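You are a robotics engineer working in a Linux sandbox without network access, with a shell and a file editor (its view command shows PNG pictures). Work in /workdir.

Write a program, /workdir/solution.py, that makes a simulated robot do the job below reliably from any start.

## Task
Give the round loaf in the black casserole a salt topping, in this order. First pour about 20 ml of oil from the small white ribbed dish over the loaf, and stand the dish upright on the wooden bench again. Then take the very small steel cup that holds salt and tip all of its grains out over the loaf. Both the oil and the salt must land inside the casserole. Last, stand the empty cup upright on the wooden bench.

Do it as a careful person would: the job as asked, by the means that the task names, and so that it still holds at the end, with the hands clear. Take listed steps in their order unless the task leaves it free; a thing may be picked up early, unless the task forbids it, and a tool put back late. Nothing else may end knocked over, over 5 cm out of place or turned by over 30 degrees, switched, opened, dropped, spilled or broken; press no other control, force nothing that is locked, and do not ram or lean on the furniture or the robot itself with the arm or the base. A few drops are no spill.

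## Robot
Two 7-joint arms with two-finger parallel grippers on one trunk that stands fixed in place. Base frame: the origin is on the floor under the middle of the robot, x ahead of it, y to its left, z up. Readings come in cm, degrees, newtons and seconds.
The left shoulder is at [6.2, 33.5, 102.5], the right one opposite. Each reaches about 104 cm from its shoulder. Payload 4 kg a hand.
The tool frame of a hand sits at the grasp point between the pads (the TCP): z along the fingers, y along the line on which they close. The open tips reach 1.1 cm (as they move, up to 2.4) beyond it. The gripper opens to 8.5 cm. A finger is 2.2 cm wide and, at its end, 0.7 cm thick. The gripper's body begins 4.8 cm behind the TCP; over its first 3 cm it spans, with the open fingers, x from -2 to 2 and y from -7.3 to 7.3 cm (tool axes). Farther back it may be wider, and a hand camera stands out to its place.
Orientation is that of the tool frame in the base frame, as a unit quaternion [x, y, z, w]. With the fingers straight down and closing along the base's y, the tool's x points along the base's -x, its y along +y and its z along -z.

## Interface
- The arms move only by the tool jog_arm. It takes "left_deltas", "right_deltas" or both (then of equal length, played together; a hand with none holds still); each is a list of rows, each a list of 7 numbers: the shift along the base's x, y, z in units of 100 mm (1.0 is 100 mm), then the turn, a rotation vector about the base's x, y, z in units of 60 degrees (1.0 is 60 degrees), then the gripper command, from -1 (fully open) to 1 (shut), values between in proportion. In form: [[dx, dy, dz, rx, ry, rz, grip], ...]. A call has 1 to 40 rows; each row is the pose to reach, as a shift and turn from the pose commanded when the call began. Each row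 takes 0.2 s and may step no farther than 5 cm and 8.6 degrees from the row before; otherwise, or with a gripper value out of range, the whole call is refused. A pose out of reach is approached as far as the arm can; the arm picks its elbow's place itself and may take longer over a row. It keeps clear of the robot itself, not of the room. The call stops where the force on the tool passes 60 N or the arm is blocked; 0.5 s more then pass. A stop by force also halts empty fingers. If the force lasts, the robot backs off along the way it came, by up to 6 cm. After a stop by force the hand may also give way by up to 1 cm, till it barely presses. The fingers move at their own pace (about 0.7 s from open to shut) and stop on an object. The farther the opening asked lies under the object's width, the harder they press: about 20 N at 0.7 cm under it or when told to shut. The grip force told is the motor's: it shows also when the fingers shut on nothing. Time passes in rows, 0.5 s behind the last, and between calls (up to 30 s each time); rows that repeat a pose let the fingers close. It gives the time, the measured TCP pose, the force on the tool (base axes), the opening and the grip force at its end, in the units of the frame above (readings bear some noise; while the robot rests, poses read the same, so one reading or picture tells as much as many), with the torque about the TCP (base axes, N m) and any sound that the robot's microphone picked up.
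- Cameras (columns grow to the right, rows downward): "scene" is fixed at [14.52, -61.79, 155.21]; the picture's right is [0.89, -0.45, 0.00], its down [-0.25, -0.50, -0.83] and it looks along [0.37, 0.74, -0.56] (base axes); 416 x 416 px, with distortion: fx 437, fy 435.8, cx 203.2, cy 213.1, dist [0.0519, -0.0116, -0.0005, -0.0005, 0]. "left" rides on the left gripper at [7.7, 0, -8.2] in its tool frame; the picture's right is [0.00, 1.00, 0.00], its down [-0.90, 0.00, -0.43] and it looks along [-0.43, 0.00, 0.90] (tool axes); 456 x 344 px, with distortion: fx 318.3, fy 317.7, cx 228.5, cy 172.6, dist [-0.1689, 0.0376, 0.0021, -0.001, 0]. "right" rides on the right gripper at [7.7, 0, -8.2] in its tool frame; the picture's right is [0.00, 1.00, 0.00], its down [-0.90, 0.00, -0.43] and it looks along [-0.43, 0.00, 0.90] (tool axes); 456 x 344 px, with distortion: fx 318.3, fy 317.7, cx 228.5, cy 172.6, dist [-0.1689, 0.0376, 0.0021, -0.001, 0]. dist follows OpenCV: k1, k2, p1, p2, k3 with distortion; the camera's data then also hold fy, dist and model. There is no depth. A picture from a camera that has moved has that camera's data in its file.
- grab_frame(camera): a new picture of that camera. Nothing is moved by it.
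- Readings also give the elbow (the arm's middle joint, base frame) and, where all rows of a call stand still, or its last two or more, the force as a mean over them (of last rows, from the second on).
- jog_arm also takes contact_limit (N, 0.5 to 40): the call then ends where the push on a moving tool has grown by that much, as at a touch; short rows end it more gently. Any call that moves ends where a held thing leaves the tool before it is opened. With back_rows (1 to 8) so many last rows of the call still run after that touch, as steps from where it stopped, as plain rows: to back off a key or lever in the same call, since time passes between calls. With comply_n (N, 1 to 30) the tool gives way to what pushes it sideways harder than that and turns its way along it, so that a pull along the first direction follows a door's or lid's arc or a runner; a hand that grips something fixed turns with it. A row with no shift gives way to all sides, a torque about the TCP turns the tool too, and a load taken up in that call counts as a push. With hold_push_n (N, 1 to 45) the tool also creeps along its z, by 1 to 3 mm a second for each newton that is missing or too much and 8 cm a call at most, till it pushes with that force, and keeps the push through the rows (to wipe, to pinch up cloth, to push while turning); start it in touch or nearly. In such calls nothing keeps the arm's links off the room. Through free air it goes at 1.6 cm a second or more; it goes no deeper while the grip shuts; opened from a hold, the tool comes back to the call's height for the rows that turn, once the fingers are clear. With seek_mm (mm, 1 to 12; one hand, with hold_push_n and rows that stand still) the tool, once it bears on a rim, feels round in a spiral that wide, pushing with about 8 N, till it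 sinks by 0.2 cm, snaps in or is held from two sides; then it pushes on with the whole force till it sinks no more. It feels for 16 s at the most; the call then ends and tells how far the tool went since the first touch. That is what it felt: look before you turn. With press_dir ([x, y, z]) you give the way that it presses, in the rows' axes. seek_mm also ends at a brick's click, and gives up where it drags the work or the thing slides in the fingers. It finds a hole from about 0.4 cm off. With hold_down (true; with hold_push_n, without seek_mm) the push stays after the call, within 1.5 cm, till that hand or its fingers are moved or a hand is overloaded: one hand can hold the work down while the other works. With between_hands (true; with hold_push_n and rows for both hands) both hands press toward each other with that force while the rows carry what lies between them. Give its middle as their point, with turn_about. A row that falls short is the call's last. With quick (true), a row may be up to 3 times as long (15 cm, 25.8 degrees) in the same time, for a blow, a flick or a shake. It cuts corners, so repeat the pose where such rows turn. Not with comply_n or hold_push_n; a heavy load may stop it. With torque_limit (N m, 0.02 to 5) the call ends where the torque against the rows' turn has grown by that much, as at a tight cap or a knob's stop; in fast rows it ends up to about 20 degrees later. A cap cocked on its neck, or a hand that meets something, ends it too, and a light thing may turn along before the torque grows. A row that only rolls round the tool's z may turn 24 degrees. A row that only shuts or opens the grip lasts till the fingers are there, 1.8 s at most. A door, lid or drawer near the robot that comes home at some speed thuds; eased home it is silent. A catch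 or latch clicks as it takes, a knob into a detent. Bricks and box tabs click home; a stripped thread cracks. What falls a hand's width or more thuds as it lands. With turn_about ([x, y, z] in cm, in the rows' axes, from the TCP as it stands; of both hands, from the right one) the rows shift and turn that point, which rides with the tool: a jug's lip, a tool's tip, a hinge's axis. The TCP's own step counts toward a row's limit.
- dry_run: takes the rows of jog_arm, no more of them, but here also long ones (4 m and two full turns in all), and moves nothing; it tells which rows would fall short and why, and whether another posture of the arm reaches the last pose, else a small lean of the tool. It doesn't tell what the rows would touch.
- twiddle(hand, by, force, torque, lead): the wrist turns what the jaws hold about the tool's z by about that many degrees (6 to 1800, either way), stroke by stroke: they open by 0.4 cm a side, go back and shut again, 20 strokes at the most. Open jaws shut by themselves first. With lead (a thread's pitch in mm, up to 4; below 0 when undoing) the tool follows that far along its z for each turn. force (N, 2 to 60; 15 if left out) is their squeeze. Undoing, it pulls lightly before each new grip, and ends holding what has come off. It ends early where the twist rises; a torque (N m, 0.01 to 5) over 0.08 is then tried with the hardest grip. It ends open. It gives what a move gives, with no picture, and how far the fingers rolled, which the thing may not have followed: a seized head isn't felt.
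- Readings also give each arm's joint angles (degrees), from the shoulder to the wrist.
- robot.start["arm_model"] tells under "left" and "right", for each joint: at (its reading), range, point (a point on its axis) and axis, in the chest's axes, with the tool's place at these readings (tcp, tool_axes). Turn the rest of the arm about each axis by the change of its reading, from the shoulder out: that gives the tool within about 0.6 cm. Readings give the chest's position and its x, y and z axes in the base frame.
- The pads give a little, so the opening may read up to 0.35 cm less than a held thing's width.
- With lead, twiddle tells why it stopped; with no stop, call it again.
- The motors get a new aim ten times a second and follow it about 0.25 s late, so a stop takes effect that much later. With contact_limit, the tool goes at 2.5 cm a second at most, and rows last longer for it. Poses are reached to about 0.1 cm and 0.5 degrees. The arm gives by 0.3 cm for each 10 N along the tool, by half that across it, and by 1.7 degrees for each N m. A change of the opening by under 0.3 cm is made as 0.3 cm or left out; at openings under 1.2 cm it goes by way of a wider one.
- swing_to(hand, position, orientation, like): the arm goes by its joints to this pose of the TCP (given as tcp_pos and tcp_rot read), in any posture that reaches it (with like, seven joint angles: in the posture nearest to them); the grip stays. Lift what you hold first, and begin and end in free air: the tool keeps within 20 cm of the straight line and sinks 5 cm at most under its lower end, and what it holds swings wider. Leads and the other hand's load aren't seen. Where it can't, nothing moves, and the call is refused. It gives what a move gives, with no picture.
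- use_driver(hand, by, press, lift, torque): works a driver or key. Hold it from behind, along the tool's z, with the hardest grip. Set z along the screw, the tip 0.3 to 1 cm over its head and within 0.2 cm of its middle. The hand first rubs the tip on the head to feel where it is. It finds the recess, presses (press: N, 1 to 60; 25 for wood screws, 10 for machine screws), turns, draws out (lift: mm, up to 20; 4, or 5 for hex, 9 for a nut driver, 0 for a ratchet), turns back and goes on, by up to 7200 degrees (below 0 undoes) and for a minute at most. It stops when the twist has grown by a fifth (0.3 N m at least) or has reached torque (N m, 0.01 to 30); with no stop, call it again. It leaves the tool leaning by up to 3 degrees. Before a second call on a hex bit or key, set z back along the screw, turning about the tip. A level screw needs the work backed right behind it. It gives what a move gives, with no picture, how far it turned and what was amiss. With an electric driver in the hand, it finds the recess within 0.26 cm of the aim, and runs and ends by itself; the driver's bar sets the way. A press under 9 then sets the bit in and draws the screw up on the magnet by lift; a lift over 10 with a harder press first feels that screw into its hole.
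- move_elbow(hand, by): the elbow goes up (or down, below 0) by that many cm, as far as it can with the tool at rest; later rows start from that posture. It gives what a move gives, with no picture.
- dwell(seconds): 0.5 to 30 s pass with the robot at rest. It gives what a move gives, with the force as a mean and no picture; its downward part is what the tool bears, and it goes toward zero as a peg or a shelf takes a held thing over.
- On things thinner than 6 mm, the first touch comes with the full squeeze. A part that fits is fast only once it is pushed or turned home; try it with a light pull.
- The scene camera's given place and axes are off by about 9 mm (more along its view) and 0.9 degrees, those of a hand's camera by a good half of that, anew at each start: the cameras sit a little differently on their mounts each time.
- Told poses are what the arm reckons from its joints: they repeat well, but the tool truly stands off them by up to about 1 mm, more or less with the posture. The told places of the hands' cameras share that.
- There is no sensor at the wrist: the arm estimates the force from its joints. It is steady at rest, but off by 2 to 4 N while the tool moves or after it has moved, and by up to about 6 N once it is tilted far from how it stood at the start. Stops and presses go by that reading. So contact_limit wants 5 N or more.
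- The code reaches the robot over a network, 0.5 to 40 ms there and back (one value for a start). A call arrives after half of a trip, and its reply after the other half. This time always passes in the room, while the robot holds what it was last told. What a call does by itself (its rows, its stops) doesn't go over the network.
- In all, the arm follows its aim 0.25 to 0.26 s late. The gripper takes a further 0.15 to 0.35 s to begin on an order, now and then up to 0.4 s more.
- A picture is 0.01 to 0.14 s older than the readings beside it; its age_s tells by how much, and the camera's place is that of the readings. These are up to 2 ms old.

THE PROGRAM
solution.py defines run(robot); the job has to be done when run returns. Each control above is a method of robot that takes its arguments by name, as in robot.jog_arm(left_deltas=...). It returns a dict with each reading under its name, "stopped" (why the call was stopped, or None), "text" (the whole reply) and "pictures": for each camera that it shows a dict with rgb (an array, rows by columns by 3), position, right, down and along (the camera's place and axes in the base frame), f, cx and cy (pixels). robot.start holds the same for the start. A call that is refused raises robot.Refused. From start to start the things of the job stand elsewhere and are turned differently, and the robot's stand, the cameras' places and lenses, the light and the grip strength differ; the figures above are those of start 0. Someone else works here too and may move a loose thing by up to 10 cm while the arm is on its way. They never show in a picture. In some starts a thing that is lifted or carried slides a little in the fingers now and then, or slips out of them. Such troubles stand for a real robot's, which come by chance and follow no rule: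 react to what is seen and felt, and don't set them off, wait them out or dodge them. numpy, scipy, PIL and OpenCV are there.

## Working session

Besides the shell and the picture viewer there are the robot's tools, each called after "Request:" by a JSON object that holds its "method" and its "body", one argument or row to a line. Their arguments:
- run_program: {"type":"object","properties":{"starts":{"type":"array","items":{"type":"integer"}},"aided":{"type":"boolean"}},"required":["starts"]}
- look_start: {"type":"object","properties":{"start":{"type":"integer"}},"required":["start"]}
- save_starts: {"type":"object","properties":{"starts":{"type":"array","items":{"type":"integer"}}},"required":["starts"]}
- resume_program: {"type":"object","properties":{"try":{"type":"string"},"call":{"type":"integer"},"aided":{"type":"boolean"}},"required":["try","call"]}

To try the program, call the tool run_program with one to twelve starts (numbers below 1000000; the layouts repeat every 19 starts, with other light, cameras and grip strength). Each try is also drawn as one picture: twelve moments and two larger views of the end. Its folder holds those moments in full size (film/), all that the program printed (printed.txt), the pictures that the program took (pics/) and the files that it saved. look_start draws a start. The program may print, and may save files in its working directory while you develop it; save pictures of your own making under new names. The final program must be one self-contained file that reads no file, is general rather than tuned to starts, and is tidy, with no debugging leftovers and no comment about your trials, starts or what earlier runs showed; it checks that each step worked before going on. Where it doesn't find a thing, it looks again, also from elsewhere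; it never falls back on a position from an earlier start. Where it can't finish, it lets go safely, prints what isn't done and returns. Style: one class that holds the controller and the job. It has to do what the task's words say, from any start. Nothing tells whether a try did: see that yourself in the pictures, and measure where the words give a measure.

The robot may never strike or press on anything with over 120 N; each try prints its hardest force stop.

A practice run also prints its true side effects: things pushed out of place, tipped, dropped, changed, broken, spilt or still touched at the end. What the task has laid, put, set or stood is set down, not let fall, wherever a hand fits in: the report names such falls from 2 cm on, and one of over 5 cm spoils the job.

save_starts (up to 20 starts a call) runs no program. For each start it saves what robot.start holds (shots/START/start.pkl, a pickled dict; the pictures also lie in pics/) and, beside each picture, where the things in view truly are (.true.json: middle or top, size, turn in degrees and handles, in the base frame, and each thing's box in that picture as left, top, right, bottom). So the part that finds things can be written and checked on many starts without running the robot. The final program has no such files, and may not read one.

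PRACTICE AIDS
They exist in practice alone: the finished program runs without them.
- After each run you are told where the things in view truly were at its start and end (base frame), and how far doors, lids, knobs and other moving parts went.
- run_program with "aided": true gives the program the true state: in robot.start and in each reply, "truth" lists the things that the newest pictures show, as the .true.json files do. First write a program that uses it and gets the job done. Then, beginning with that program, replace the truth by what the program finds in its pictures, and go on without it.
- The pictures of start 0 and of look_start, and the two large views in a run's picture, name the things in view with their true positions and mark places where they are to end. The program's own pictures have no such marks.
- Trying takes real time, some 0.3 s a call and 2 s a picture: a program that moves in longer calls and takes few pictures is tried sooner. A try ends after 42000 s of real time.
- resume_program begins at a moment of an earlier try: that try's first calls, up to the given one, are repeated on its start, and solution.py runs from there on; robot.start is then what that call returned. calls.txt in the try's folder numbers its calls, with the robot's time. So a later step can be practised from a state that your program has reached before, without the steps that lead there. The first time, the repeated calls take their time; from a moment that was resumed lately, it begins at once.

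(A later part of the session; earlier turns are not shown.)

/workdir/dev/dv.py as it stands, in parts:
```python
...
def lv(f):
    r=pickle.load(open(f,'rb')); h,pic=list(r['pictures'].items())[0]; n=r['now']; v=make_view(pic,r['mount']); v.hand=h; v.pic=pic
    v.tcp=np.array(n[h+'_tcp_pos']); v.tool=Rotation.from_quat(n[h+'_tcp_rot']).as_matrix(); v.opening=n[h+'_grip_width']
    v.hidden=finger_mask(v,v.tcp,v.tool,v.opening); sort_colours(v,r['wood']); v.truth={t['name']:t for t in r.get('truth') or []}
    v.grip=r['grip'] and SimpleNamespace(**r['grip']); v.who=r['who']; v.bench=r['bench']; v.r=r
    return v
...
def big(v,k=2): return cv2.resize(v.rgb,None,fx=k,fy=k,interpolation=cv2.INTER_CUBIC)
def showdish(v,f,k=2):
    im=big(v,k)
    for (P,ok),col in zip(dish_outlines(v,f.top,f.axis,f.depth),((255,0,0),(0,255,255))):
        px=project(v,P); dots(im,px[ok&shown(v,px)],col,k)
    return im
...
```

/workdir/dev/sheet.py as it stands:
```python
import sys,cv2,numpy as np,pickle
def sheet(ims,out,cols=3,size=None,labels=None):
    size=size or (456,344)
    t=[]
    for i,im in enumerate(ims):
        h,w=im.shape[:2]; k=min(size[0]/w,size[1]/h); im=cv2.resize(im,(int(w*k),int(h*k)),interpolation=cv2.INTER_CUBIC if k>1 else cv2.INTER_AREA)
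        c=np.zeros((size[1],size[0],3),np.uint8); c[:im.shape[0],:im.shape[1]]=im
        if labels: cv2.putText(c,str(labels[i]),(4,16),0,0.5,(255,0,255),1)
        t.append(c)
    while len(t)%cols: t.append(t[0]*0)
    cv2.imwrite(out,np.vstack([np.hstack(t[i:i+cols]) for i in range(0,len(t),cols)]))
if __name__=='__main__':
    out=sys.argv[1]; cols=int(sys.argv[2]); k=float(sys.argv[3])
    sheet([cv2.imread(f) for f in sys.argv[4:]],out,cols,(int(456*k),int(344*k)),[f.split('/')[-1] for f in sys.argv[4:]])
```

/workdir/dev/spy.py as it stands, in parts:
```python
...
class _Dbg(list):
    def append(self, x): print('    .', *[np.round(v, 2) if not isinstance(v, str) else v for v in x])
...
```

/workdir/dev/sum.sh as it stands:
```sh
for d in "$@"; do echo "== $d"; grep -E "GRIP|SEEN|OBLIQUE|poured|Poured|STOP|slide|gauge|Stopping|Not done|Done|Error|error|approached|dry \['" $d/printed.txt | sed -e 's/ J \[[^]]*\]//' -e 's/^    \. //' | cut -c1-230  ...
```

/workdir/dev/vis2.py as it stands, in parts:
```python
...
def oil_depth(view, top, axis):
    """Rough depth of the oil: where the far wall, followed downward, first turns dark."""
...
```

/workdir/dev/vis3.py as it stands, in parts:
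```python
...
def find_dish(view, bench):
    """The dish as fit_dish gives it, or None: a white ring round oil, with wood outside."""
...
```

```bash
cd /workdir; for s in 6 7 12; do echo == $s; grep -E "TRUE|PIC|dish|gauge" runs/010_start$s/printed.txt | sed -e 's/ J \[[^]]*\]//' -e 's/ t=[0-9.]* r n=[0-9]* \[[^]]*\]//' | cut -c1-110 | awk '/Poured|salt/{exit} {print}' | sed -n '1,34p' | tail -26; done
cat > dev/t18.py <<'EOF'
exec(open('dev/dv.py').read())
ims=[];L=[]
for a in sys.argv[1:]:
    run,ns=a.split(':')
    for n in ns.split(','):
        v=lv(f'runs/{run}/p{int(n):02d}.pkl')
        if v.opening>2: r=find_dish(v,v.bench)
        else:
            top,ax=v.tcp+v.tool@v.grip.top,v.tool@v.grip.axis; r=SimpleNamespace(top=top,axis=ax,depth=oil_depth(v,top,ax),volume=0)
        ims.append((showdish(v,r) if r else big(v))[130:,:,::-1]); L.append(f'{run} {n} {r and round(r.volume,1)}')
sheet(ims,'dev/v.png',3,(560,344),L)
EOF
python3 dev/t18.py 010_start6:3,4,5,6,8 010_start7:6,7,10,11
```

```text
== 6
16 PIC p04 ['close_in', 'close_in']
    . dish 0.65 0.86 0.84
SEEN the oil dish [ 53.69 -16.07  91.61] 57.7 force 0.0
18 w 0.76 TRUE mid [-0.59 -3.88  2.61] tilt 0 | est mid [-0.42 -4.15  2.5 ] tilt 0.3   
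19 w 0.73 TRUE mid [-0.6  -3.87  2.71] tilt 3 | est mid [-0.42 -4.15  2.5 ] tilt 0.6   
20 w 0.73 TRUE mid [-0.64 -3.91  2.64] tilt 2 | est mid [-0.42 -4.15  2.5 ] tilt 0.1   
21 PIC p05 ['refit_dish', 'sits_well']
    . held dish 0.46 0.49
22 w 0.73 TRUE mid [-0.69 -3.85  2.65] tilt 3 | est mid [-0.55 -3.94  3.19] tilt 14.8   
24 w 0.73 TRUE mid [-0.6  -3.91  2.65] tilt 12 | est mid [-0.55 -3.94  3.19] tilt 0.2   
25 PIC p06 ['refit_dish', 'sits_well']
    . held dish 0.43 0.96
26 PIC p07 ['check_pot', 'pour_from_dish']
28 w 0.73 TRUE mid [-0.62 -3.89  2.66] tilt 25 | est mid [-0.47 -3.58  2.21] tilt 0.1   
29 w 0.73 TRUE mid [-0.62 -3.87  2.71] tilt 25 | est mid [-0.47 -3.58  2.21] tilt 0.1   
30 PIC p08 ['refit_dish', 'sits_well']
    . held dish 0.29 0.02
    . gauge 0.48 0.34 0.82 78.59
31 w 0.73 TRUE mid [-0.6  -3.87  2.67] tilt 25 | est mid [-0.47 -3.58  2.21] tilt 0.1   
32 w 0.73 TRUE mid [-0.59 -3.9   2.68] tilt 2 | est mid [-0.47 -3.58  2.21] tilt 26.6   
33 w 0.73 TRUE mid [-0.6  -3.84  2.75] tilt 3 | est mid [-0.47 -3.58  2.21] tilt 26.9   
34 w 0.73 TRUE mid [-0.61 -3.86  2.72] tilt 3 | est mid [-0.47 -3.58  2.21] tilt 27.0   
35 w 0.73 TRUE mid [-0.6  -3.88  2.67] tilt 2 | est mid [-0.47 -3.58  2.21] tilt 26.6   
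36 w 0.73 TRUE mid [-0.56 -3.82  2.65] tilt 1 | est mid [-0.47 -3.58  2.21] tilt 26.1   
39 PIC p09 ['do_oil', 'oil']
    . dish 0.54 0.88 0.74
== 7
    . dish 0.99 1.0 0.99
GRIP the oil dish [ 66.39 -24.39  91.54] az 15 lean 25 side 1 exit [0. 0. 1.] room 3.59 best 4.71 pot [61.8  1
23 PIC p05 ['close_in', 'close_in']
    . dish 0.98 1.0 1.0
26 PIC p06 ['close_in', 'close_in']
    . dish 0.68 0.98 0.96
SEEN the oil dish [ 66.47 -24.36  91.56] 84.0 force 0.0
28 w 0.75 TRUE mid [-0.66  3.94  2.98] tilt 0 | est mid [-0.66  4.15  3.01] tilt 0.2   
29 w 0.72 TRUE mid [-0.73  3.83  3.18] tilt 3 | est mid [-0.66  4.15  3.01] tilt 0.4   
30 w 0.72 TRUE mid [-0.76  3.88  3.08] tilt 3 | est mid [-0.66  4.15  3.01] tilt 0.3   
31 PIC p07 ['refit_dish', 'sits_well']
    . held dish 0.97 0.96
32 w 0.72 TRUE mid [-0.75  3.86  3.13] tilt 2 | est mid [-0.91  4.03  3.26] tilt 1.7   
34 w 0.72 TRUE mid [-0.83  3.87  3.07] tilt 4 | est mid [-0.91  4.03  3.26] tilt 0.4   
35 PIC p08 ['refit_dish', 'sits_well']
    . held dish 0.96 0.98
36 PIC p09 ['check_pot', 'pour_from_dish']
38 w 0.72 TRUE mid [-0.92  3.83  3.13] tilt 6 | est mid [-0.88  4.08  3.26] tilt 0.2   
39 w 0.72 TRUE mid [-0.93  3.86  3.1 ] tilt 6 | est mid [-0.88  4.08  3.26] tilt 0.2   
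40 PIC p10 ['refit_dish', 'sits_well']
    . held dish 0.88 0.95
    . gauge 0.88 0.95 0.07 84.14
41 w 0.72 TRUE mid [-0.92  3.93  3.2 ] tilt 37 | est mid [-0.9   4.04  3.21] tilt 31.1   
42 w 0.72 TRUE mid [-0.94  3.81  3.14] tilt 6 | est mid [-0.9   4.04  3.21] tilt 0.1   
43 PIC p11 ['pour_from_dish', 'do_oil']
    . gauge 0.84 0.98 0.49 54.02
== 12
9 PIC p03 ['look_down', 'search']
    . dish 1.0 1.0 1.0
13 PIC p04 ['oblique', 'oil']
    . dish 0.51 0.47 1.0
    . dish 0.51 0.24 0.29
16 PIC p05 ['look_down', 'search']
    . dish 1.0 1.0 0.99
GRIP the oil dish [ 57.98 -32.57  91.57] az 30 lean 25 side 1 exit [0. 0. 1.] room 2.94 best 2.94 pot [51.67  
22 PIC p06 ['close_in', 'close_in']
    . dish 0.97 1.0 1.0
25 PIC p07 ['close_in', 'close_in']
    . dish 0.9 1.0 1.0
SEEN the oil dish [ 57.79 -32.45  91.67] 72.0 force 0.1
27 w 0.78 TRUE mid [-0.71  4.12  2.91] tilt 0 | est mid [-0.59  4.15  2.86] tilt 0.4   
28 w 0.78 TRUE mid [-0.76  4.06  2.98] tilt 2 | est mid [-0.59  4.15  2.86] tilt 0.4   
29 w 0.78 TRUE mid [-0.71  4.    2.97] tilt 2 | est mid [-0.59  4.15  2.86] tilt 0.2   
30 PIC p08 ['refit_dish', 'sits_well']
    . held dish 0.96 1.0
31 w 0.78 TRUE mid [-0.73  4.    2.98] tilt 2 | est mid [-0.64  4.03  3.04] tilt 1.6   
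33 w 0.78 TRUE mid [-0.74  4.05  3.01] tilt 2 | est mid [-0.64  4.03  3.04] tilt 0.3   
34 PIC p09 ['refit_dish', 'sits_well']
    . held dish 0.96 1.0
35 PIC p10 ['check_pot', 'pour_from_dish']
37 w 0.78 TRUE mid [-0.77  4.04  2.96] tilt 3 | est mid [-0.64  4.03  3.1 ] tilt 0.3   
38 w 0.78 TRUE mid [-0.77  3.99  2.99] tilt 4 | est mid [-0.64  4.03  3.1 ] tilt 0.2   
39 PIC p11 ['refit_dish', 'sits_well']
```

View /workdir/dev/v.png

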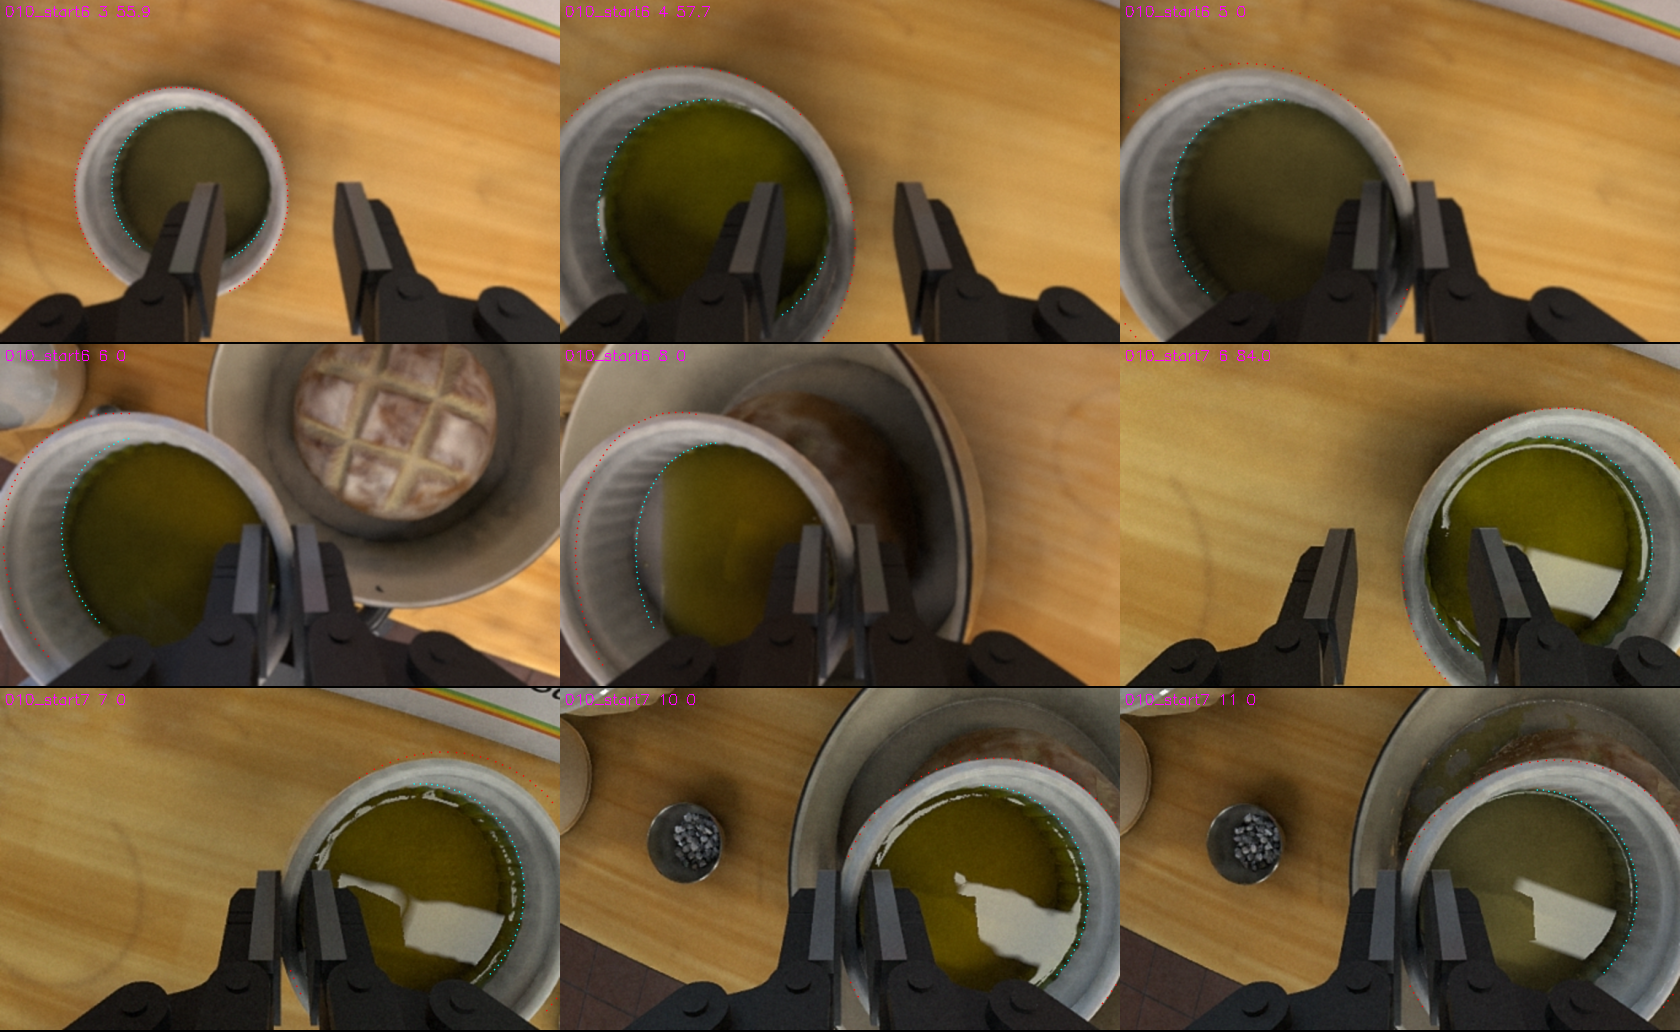

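```bash
cd /workdir && wc -l dev/*.py && cat dev/geo.py dev/vis1.py dev/vis2.py
```

```text
   52 dev/base.py
   24 dev/cam.py
   19 dev/dv.py
   26 dev/e1.py
   36 dev/e2.py
   25 dev/e3.py
   22 dev/e4.py
   31 dev/e5.py
   21 dev/e6.py
   26 dev/e7.py
  187 dev/geo.py
  546 dev/job.py
    4 dev/ps.py
   14 dev/sheet.py
   62 dev/spy.py
   19 dev/summ.py
   29 dev/t1.py
   15 dev/t10.py
    8 dev/t11.py
   15 dev/t12.py
   10 dev/t13.py
    7 dev/t14.py
   21 dev/t15.py
   10 dev/t16.py
   18 dev/t17.py
   11 dev/t18.py
   43 dev/t2.py
   53 dev/t3.py
    8 dev/t4.py
   18 dev/t5.py
   54 dev/t6.py
   12 dev/t7.py
   33 dev/t8.py
   25 dev/t9.py
   10 dev/truths.py
   72 dev/vis1.py
   91 dev/vis2.py
  130 dev/vis3.py
 1807 total
from itertools import product
from types import SimpleNamespace

import cv2
import numpy as np
from scipy import ndimage
from scipy.optimize import brentq, least_squares
from scipy.spatial.transform import Rotation

UP = np.array([0.0, 0.0, 1.0])


# ---------------------------------------------------------------- geometry

def unit(v):
    v = np.asarray(v, float)
    return v / np.linalg.norm(v, axis=-1, keepdims=True)


def turn(axis, degrees):
    """Rotation matrix for a turn about an axis."""
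    return Rotation.from_rotvec(unit(axis) * np.radians(degrees)).as_matrix()


def small_turn(vector):
    """Rotation matrix for a rotation vector in degrees."""
    return Rotation.from_rotvec(vector, degrees=True).as_matrix()


def heading(azimuth):
    """Level unit vector(s) for an azimuth in degrees."""
    a = np.radians(azimuth)
    return np.stack([np.cos(a), np.sin(a), np.zeros_like(a)], -1)


def azimuth_of(v):
    return np.degrees(np.arctan2(v[1], v[0]))


def angle_between(a, b):
    return np.degrees(np.arccos(np.clip(unit(a) @ unit(b), -1, 1)))


def spokes(axis, count):
    """Radial and tangential unit vectors round an axis."""
    first = unit(np.cross([0.1, 1, 0], axis))
    radial = heading(np.arange(count) * 360 / count)[:, :2] @ [first, np.cross(axis, first)]
    return radial, np.cross(axis, radial)


def turn_onto(a, b):
    """The smallest turn that takes direction a to direction b."""
    return turn(np.cross(a, b) + 1e-12, angle_between(a, b))


def tool_axes(azimuth, lean=0.0, roll=0.0):
    """Fingers lean from straight down toward the azimuth; unrolled, the camera is on that side."""
    ahead, c, s = heading(azimuth), np.cos(np.radians(lean)), np.sin(np.radians(lean))
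    x, z = ahead * c + UP * s, ahead * s - UP * c
    return np.c_[x, np.cross(z, x), z] @ turn(UP, roll)


def tip_reach(opening):
    """How far the finger tips stand beyond the TCP; they swing on 5.7 cm links."""
    return np.sqrt(5.7 ** 2 - (opening / 2 - 0.6) ** 2) - 3.3


def shifted(pose, by):
    return pose[0] + by, pose[1]


def pose_with(point, place, axes):
    """The pose with these axes that brings a point of the tool frame to a place."""
    return place - axes @ point, axes


def glide(start, end, step, swing):
    """Poses from start to end, easing in and out, at most step cm and swing degrees apart."""
    shift, spin = end[0] - start[0], Rotation.from_matrix(end[1] @ start[1].T).as_rotvec(degrees=True)
    count = int(1.3 * max(np.linalg.norm(shift) / step, np.linalg.norm(spin) / swing)) + 1
    t = np.arange(1, count + 1) / count
    return [(start[0] + s * shift, small_turn(s * spin) @ start[1]) for s in 0.4 * t + 0.6 * t * t * (3 - 2 * t)]


# ---------------------------------------------------------------- pictures

def make_view(picture, mount=np.zeros(6)):
    """A picture with its camera; mount corrects the camera's place and turn, in its own axes."""
    axes = np.array([picture["right"], picture["down"], picture["along"]], float)
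    lens = np.array([[picture["f"], 0, picture["cx"]],
                     [0, picture.get("fy", picture["f"]), picture["cy"]], [0, 0, 1]])
    return SimpleNamespace(
        rgb=np.asarray(picture["rgb"]), lens=lens, dist=np.array(picture.get("dist", [0.0] * 5), float),
        eye=np.array(picture["position"], float) + mount[:3] @ axes, axes=small_turn(mount[3:]) @ axes)


def project(view, points):
    """Pixels of base-frame points; points well outside the field of view get far-off pixels."""
    c = (np.asarray(points, float) - view.eye) @ view.axes.T
    depth = np.maximum(c[..., 2], 1e-3)
    x, y = c[..., 0] / depth, c[..., 1] / depth
    r = np.minimum(x * x + y * y, 2.0)
    k1, k2, p1, p2, k3 = view.dist
    gain = 1 + r * (k1 + r * (k2 + r * k3))
    u = x * gain + 2 * p1 * np.clip(x * y, -1, 1) + p2 * (r + 2 * np.minimum(x * x, 2))
    v = y * gain + 2 * p2 * np.clip(x * y, -1, 1) + p1 * (r + 2 * np.minimum(y * y, 2))
    return np.stack([u * view.lens[0, 0] + view.lens[0, 2], v * view.lens[1, 1] + view.lens[1, 2]], -1)


def rays(view, pixels):
    stop = (cv2.TERM_CRITERIA_COUNT, 15, 0)
    flat = cv2.undistortPointsIter(np.asarray(pixels, float).reshape(-1, 1, 2), view.lens, view.dist,
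                                   None, None, stop).reshape(-1, 2)
    return unit(np.c_[flat, np.ones(len(flat))] @ view.axes)


def on_level(view, pixels, z):
    """Where the pixels' rays meet the level plane at height z."""
    d = rays(view, pixels)
    return view.eye + d * ((z - view.eye[2]) / d[:, 2])[:, None]


def in_picture(view, pixels, border=2):
    h, w = view.rgb.shape[:2]
    u, v = pixels[..., 0], pixels[..., 1]
    return (u >= border) & (u <= w - 1 - border) & (v >= border) & (v <= h - 1 - border)


def sample(image, pixels):
    return ndimage.map_coordinates(image, [pixels[..., 1], pixels[..., 0]], order=1, mode="nearest",
                                   output=float)


def shown(view, pixels):
    return in_picture(view, pixels) & (sample(view.hidden, pixels) < 0.5)


def snap(image, pixels, normals, reach, past_glints=False):
    """Move each pixel along its normal to the steepest rise of the image; also give that slope."""
    steps = np.arange(-reach - 2, reach + 2.01, 0.5)
    profiles = sample(image, pixels[:, None] + steps[None, :, None] * normals[:, None])
    if past_glints:
        profiles = np.minimum.accumulate(profiles[:, ::-1], axis=1)[:, ::-1]
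    slope = 2 * ndimage.gaussian_filter1d(profiles, 1.6, axis=1, order=1)
    rows, best = np.arange(len(pixels)), 4 + slope[:, 4:-4].argmax(1)
    a, b, c = slope[rows, best - 1], slope[rows, best], slope[rows, best + 1]
    peak = (b >= a) & (b >= c)
    shift = steps[best] + np.where(peak, 0.25 * (a - c) / np.minimum(a - 2 * b + c, -1e-6), 0)
    return pixels + shift[:, None] * normals, np.where(peak, b, 0)


def outline_normals(view, points, tangents, outward):
    """Pixels of points on an outline, and the outline's unit normals there, on the outward side."""
    pixels = project(view, points)
    along = unit(project(view, points + 0.01 * tangents) - pixels + 1e-12)
    normals = along[:, ::-1] * [1, -1]
    side = np.sign(((project(view, points + 0.01 * outward) - pixels) * normals).sum(1) + 1e-12)
    return pixels, normals * side[:, None]


def best_circle(view, image, centres, axes, radius):
    """Which of these circles has the steadiest outward rise of the image along it."""
    radial = spokes(np.mean(axes, axis=0), 48)[0]
    radial = unit(radial - (axes @ radial.T)[..., None] * axes[:, None])
    inner, outer = (project(view, centres[:, None] + (radius + gap) * radial) for gap in (-0.08, 0.08))
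    rise = np.tanh((sample(image, outer) - sample(image, inner)) / 15)
    return int(np.argmax((rise * shown(view, outer)).sum(1)))


def fit_ring(views, images, centre, axis, radius, doubt, reaches):
    """Fit a circle's centre to edges where the images rise outward; also give the share that fits."""
    radial, tangents = spokes(axis, 120)
    ring, x = centre + radius * radial, np.zeros(3)
    for reach in reaches:
        found = []
        for view, image in zip(views, images):
            pixels, normals = outline_normals(view, ring + x, tangents, radial)
            edges, strength = snap(image, pixels, normals, reach)
            shows = shown(view, pixels)
            found.append((view, edges, normals, shows & (strength > 2), shows.sum()))

        def misfit(y):
            return np.concatenate([((project(view, ring + y) - edges) * normals).sum(1)[good]
                                   for view, edges, normals, good, _ in found])

        x = least_squares(lambda y: np.r_[misfit(y), 2 * y / doubt], x, loss="cauchy").x
    return centre + x, (np.abs(misfit(x)) < 2).sum() / max(sum(f[4] for f in found), 50)


# ---------------------------------------------------------------- the hand in its own picture

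def pad_edges(opening):
    """Points on the finger pads' edges (tool frame), their directions and their brighter sides."""
    face, tip = opening / 2 - 0.08, tip_reach(opening)
    lines = [([1.0, face + 0.26, tip], [1.0, face + 0.7, tip], [0, 0, 1], 5),
             ([0.8, face, tip], [-0.55, face, tip], [0, -1, 1], 10),
             ([-0.9, face, tip - 0.6], [-0.9, face, tip - 2.6], [-1, -1, 0], 12),
             ([1.0, face + 0.3, tip - 0.3], [1.0, face + 0.3, tip - 3.1], [0, 1, 0], 12),
             ([1.0, face + 0.4, tip - 3.48], [1.0, face + 0.7, tip - 3.48], [0, 0, 1], 4)]
    rows = [np.r_[point, unit(np.subtract(b, a)), bright] * np.tile([1, side, 1], 3)
            for side in (-1, 1) for a, b, bright, count in lines for point in np.linspace(a, b, count)]
    return np.hsplit(np.array(rows), 3)


def fit_mount(picture, tcp, axes, opening):
    """How the hand's camera sits off its told place, from the open pads; None if they don't show."""
    points, tangents, bright = (part @ axes.T for part in pad_edges(opening))
    points = points + tcp
    view = make_view(picture)
    red = view.rgb[..., 0].astype(np.float32)
    normals = outline_normals(view, points, tangents, bright)[1]
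    slopes = [ndimage.gaussian_filter(red, 1.6, order=order) for order in ((0, 1), (1, 0))]
    shifts = np.mgrid[-1.2:1.21:0.08, -1.2:1.21:0.08, -2:2.01:0.2].reshape(3, -1).T
    pixels = project(view, points - (shifts @ view.axes)[:, None])
    rise = sum(sample(slopes[k], pixels) * normals[:, k] for k in (0, 1))
    mount = np.r_[shifts[np.tanh(rise / 5).sum(1).argmax()], 0, 0, 0]
    for reach in (4, 2.5, 2):
        pixels, normals = outline_normals(make_view(picture, mount), points, tangents, bright)
        edges, strength = snap(red, pixels, normals, reach)

        def misfit(m):
            return ((project(make_view(picture, m), points) - edges) * normals).sum(1)[strength > 2.5]

        mount = least_squares(lambda m: np.r_[misfit(m), m / [0.6, 0.6, 1.0, 0.6, 0.6, 0.6]], mount,
                              loss="soft_l1", f_scale=0.6).x
    return mount if (np.abs(misfit(mount)) < 1).sum() > 0.65 * len(points) else None


def finger_blocks(opening):
    """Corner points (tool frame) of convex blocks that cover the fingers and their links."""
    half, tip = opening / 2, tip_reach(opening)
    sections = [(1.1, [(half, tip), (half + 0.75, tip), (half + 0.75, tip - 4), (half, tip - 4)]),
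                (0.8, [(half + 0.5, tip - 0.8), (half + 1.35, tip - 1.3), (half + 1.35, tip - 4.2),
                       (half + 0.5, tip - 4.2)]),
                (1.9, [(half + 0.1, tip - 4.1), (half + 1.2, tip - 4.1), (half + 1.3, tip - 4.8),
                       (2.0, -6.6), (0.4, -6.6)]),
                (1.35, [(half + 1.0, tip - 4.0), (half + 2.5, tip - 4.1), (half + 3.0, tip - 4.5),
                        (6.8, tip - 9), (6.8, tip - 10), (3, -8)])]
    return [np.array([(x, side * y, z) for x in (-width, width) for y, z in outline])
            for side in (-1, 1) for width, outline in sections]


def finger_mask(view, tcp, axes, opening, margin=5):
    """Pixels that the hand's own fingers may hide."""
    mask = np.zeros(view.rgb.shape[:2], np.uint8)
    for block in finger_blocks(opening):
        share = np.linspace(0, 1, 5)[:, None, None, None]
        points = (share * block[:, None] + (1 - share) * block[None]).reshape(-1, 3)
        pixels = project(view, tcp + points @ axes.T)
        cv2.fillConvexPoly(mask, cv2.convexHull(np.clip(pixels, -2000, 2000).astype(np.int32)), 1)
    return cv2.dilate(mask, np.ones((2 * margin + 1,) * 2, np.uint8)) > 0


def hand_points(opening):
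    """Points on the outside of the hand, its camera and the wrist (tool frame)."""
    wrist = [3.9 * heading(np.arange(0, 360, 30)) + z * UP for z in range(-31, -6, 3)]
    boxes = [((6.5, 9.8), (-2, 2), (-8, -11)), ((3.6, 8), (-4.6, 0, 4.6), (-13.4, -16.4)),
             ((-5.5,), (-2, 2), (-8, -11.7))]
    return np.vstack(finger_blocks(opening) + wrist + [list(product(*box)) for box in boxes])


# ---------------------------------------------------------------- the oil dish

DISH_RIM, DISH_BEAD, DISH_HEIGHT, DISH_FLOOR = 4.25, 0.25, 4.6, 3.75
DISH_WALL = ([-DISH_FLOOR, -1.1, -0.7, 0.0], [3.75, 3.88, 4.0, 4.05])


def wall_radius(z):
    """Inner radius of the dish at a height counted from its top."""
    return np.interp(z, *DISH_WALL)


def oil_volume(depth, tilt=0.0):
    """Millilitres under a surface that crosses the dish's axis `depth` below its top."""
    z = -DISH_FLOOR * (np.arange(1000) + 0.5) / 1000
    r = wall_radius(z)
    cut = np.clip((z + depth) / max(np.tan(np.radians(tilt)), 1e-3) / r, -1, 1)
    return float((r * r * (np.arccos(cut) - cut * np.sqrt(1 - cut * cut))).mean() * DISH_FLOOR)


def level_for(volume, tilt):
    """The depth at which that much oil stands in the dish."""
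    return brentq(lambda depth: oil_volume(depth, tilt) - max(volume, 0.1), -5, 20)


def tilt_that_keeps(volume):
    """The tilt at which the dish runs over until that much oil is left in it."""
    return brentq(lambda tilt: oil_volume(3.75 * np.tan(np.radians(tilt)), tilt) - max(volume, 3), 0, 85)


def dish_outlines(view, top, axis, depth):
    """The rim's outer edge and the oil's edge: points, and which of them the camera can see."""
    radial, _ = spokes(axis, 120)
    bead = top - DISH_BEAD * axis + DISH_RIM * radial
    sight = unit(bead - view.eye)
    out, down = (sight * radial).sum(1), -sight @ axis
    rim = bead + DISH_BEAD * unit(radial * down[:, None] + axis * out[:, None])
    z = np.full(len(radial), -depth)
    for _ in range(3):
        z = -depth - wall_radius(z) * radial[:, 2] / axis[2]
    oil = top + z[:, None] * axis + wall_radius(z)[:, None] * radial
    shows = (z > 0.15 - DISH_FLOOR) & (z < -0.3) & (out > 0.1)
    return (rim, out > -0.06), (oil, shows)


def oil_depth(view, top, axis):
    """Rough depth of the oil: where the far wall, followed downward, first turns dark."""
    depths = np.arange(1.2, DISH_FLOOR, 0.04)
    outlines = [dish_outlines(view, top, axis, depth)[1] for depth in depths]
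    pixels = project(view, [points for points, _ in outlines])
    clear = shown(view, pixels).all(0) & outlines[len(depths) // 2][1]
    darkest = np.minimum.accumulate(sample(view.rgb[..., 2], pixels[:, clear]), axis=0).sum(1)
    return depths[ndimage.gaussian_filter1d(darkest, 2, order=1).argmin()]


def fit_dish(view, top, axis, depth, play, reaches, pivot=None):
    """Fit the dish's place, lean and oil level to its edges, or without a depth to its rim alone.

    play is the doubt of the given state: sideways and in height (cm), in its lean about the pivot
    (degrees) and in depth (cm).
    """
    blue = view.rgb[..., 2].astype(np.float32)
    depth, pivot = depth or 3 * DISH_FLOOR, top if pivot is None else pivot
    doubt = np.array([play[0], play[0], play[1], play[2], play[2], play[3]])

    def state(x):
        lean = small_turn([x[3], x[4], 0])
        return pivot + lean @ (top - pivot) + x[:3], lean @ axis, depth + x[5]

    x = np.zeros(6)
    for reach in reaches:
        radial, tangents = spokes(state(x)[1], 120)
        found = []
        for (points, shows), is_oil in zip(dish_outlines(view, *state(x)), (False, True)):
            pixels, normals = outline_normals(view, points, tangents, radial)
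            edges, strength = snap(blue if is_oil else -blue, pixels, normals, reach, past_glints=is_oil)
            shows &= shown(view, pixels)
            found.append((edges, normals, shows & (strength > 2.5), shows.sum()))

        def misfits(y):
            return [((project(view, points) - edges) * normals).sum(1)[good]
                    for (points, _), (edges, normals, good, _) in zip(dish_outlines(view, *state(y)), found)]

        x = least_squares(lambda y: np.concatenate(misfits(y) + [2 * y / doubt]), x, x_scale=doubt,
                          loss="soft_l1", f_scale=0.7).x
    support = [(np.abs(m) < 1.5).sum() / max(f[3], 20) for m, f in zip(misfits(x), found)]
    found_top, found_axis, found_depth = state(x)
    return SimpleNamespace(top=found_top, axis=found_axis, depth=found_depth,
                           rim_support=support[0], oil_support=support[1],
                           volume=oil_volume(found_depth, angle_between(found_axis, UP)))
```

```bash
cd /workdir && cat dev/vis3.py
```

```text
# ---------------------------------------------------------------- things on the bench

POT_RIM, POT_HEIGHT = 12.1, 11.1
CUP_RIM, CUP_HEIGHT = 2.68, 3.1
CELL = 0.3
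PLAN = np.mgrid[10:90:CELL, -80:80:CELL].transpose(1, 2, 0)


def tints(rgb):
    """Redness, yellowness and brightness of each pixel, as logarithms."""
    r, g, b = np.log(cv2.GaussianBlur(rgb, (0, 0), 1.0).astype(np.float32) + 4).transpose(2, 0, 1)
    return np.stack([r - g, g - b, g])


def wood_tint(rgb):
    """The tint of the bench in a picture that shows much of it."""
    red, yellow, bright = tint = tints(rgb)
    likely = (yellow > 0.35) & (red > 0.08) & (bright > np.median(bright)) & (rgb[..., 0] < 250)
    return np.median(tint[:, likely], axis=1)


def sort_colours(view, wood):
    """Mark the view's pixels as grey, oil or wood, judged against this camera's wood colour."""
    red, yellow, bright = tints(view.rgb) - wood[:, None, None]
    view.yellow = 100 * yellow
    view.grey = yellow < -0.25
    view.oil = (yellow > -0.15) & (red < -0.12) & (bright < 0.0) & (view.rgb[..., 0] < 240)
    view.wood = ~view.grey & ~view.oil & (bright > -0.9) & (red < 0.2)


def warmth(view):
    """Red less blue: near zero on steel and its glints, high on wood, bread and cream enamel."""
    return view.rgb[..., 0].astype(np.float32) - view.rgb[..., 2]


def hide_drum(view, top, axis, radius, height):
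    """Add a held round thing to what hides the bench in a view."""
    ring = top + (radius + 0.4) * spokes(axis, 24)[0]
    pixels = np.clip(project(view, np.r_[ring, ring - height * axis]), -2000, 2000).astype(np.int32)
    view.hidden = cv2.fillConvexPoly(view.hidden.astype(np.uint8), cv2.convexHull(pixels), 1) > 0


def plan_view(view, z, *masks):
    """Masks of the picture laid on the level plane at height z; the first result is what is seen."""
    pixels = project(view, np.dstack([PLAN, np.full(PLAN.shape[:2], z)])).astype(np.float32)
    seen, *laid = (cv2.remap(mask.astype(np.float32), pixels, None, cv2.INTER_LINEAR)
                   for mask in (~view.hidden, *masks))
    return [seen] + [layer * seen for layer in laid]


def ring_share(layer, seen, inner, outer):
    """For each cell, the share of the ring round it that the layer covers."""
    n = int(outer / CELL)
    r = CELL * np.hypot(*np.mgrid[-n:n + 1, -n:n + 1])
    ring = ((r >= inner) & (r <= outer)).astype(np.float32)
    covered, visible = (cv2.filter2D(m, -1, ring / ring.sum(), borderType=cv2.BORDER_CONSTANT)
                        for m in (layer, seen))
    return covered / np.maximum(visible, 0.6)


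def best_cells(score, z, least):
    """Up to three places where a score peaks, the best first."""
    peaks = np.argwhere((score > least) & (score == ndimage.maximum_filter(score, 15)))
    peaks = sorted(peaks, key=lambda cell: -score[tuple(cell)])[:3]
    return [np.r_[PLAN[tuple(cell)], z] for cell in peaks]


def find_pot(views, heights):
    """The middle of the casserole's rim, or None: a pale ring of that size with no wood in it."""
    best, centre = 0.25, None
    for z in heights:
        seen, grey, wood = np.mean([plan_view(view, z, view.grey, view.wood) for view in views], axis=0)
        score = (ring_share(grey, seen, POT_RIM - 1.2, POT_RIM - 0.2) - ring_share(wood, seen, 6, POT_RIM - 1)
                 - ring_share(grey, seen, POT_RIM + 0.4, POT_RIM + 1.4))
        if score.max() > best:
            best, centre = score.max(), best_cells(score, z, 0)[0]
    if centre is None:
        return None
    centre, support = fit_ring(views, [view.yellow for view in views], centre, UP, POT_RIM, 1.5, (9, 6, 4, 3))
    DEBUG.append(('pot', best, support))
    return centre if support > 0.35 else None


def find_handles(views, pot):
    """The direction in which the casserole's two black handles lie."""
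    azimuths = np.arange(0, 360, 3)
    points = pot + 14.6 * heading(azimuths) - 1.2 * UP
    dark = sum((sample(view.rgb[..., 0], project(view, points)) < 70) & shown(view, project(view, points))
               for view in views)
    both_ends = ndimage.gaussian_filter1d(dark.reshape(2, -1).sum(0).astype(float), 4, mode="wrap")
    return heading(azimuths[both_ends.argmax()])


def find_cup(view, bench):
    """The cup with the middle of its rim as top, or None: a small grey disc with wood round it."""
    z = bench + CUP_HEIGHT
    seen, grey, wood = plan_view(view, z, view.grey, view.wood)
    score = ring_share(grey, seen, 0, CUP_RIM - 0.4) * ring_share(wood, seen, CUP_RIM + 0.2, CUP_RIM + 1.0)
    for guess in best_cells(score, z, 0.35):
        size = view.lens[0, 0] / np.linalg.norm(guess - view.eye)
        top, support = fit_ring([view], [warmth(view)], guess, UP, CUP_RIM, np.array([1, 1, 0.4]),
                                (0.6 * size, 0.3 * size, 3, 3))
        DEBUG.append(('cup', score.max(), support))
        if support > 0.6 and abs(top[2] - z) < 1.2:
            return SimpleNamespace(top=top)
    return None


def find_dish(view, bench):
    """The dish as fit_dish gives it, or None: a white ring round oil, with wood outside."""
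    z = bench + DISH_HEIGHT
    seen, grey, wood, oil = plan_view(view, z, view.grey, view.wood, view.oil)
    score = (ring_share(grey, seen, DISH_RIM - 0.3, DISH_RIM + 0.2)
             * ring_share(wood, seen, DISH_RIM + 0.5, DISH_RIM + 1.2)
             * np.minimum(ring_share(oil, seen, 0, DISH_RIM - 0.6) / 0.15, 1))
    for guess in best_cells(score, z, 0.15):
        size = view.lens[0, 0] / np.linalg.norm(guess - view.eye)
        top = fit_dish(view, guess, UP, None, (1, 0.4, 0.05, 1), (0.7 * size, 0.35 * size, 3)).top
        dish = fit_dish(view, top, UP, oil_depth(view, top, UP), (0.3, 0.4, 0.05, 0.5), (4, 3, 2.5))
        DEBUG.append(('dish', score.max(), dish.rim_support, dish.oil_support))
        if dish.rim_support > 0.6 and abs(dish.top[2] - z) < 1.2:
            return dish
    return None


def count_grains(view, top, axis):
    """How many pale specks of a grain's size show inside the tipped cup."""
    return 0
```

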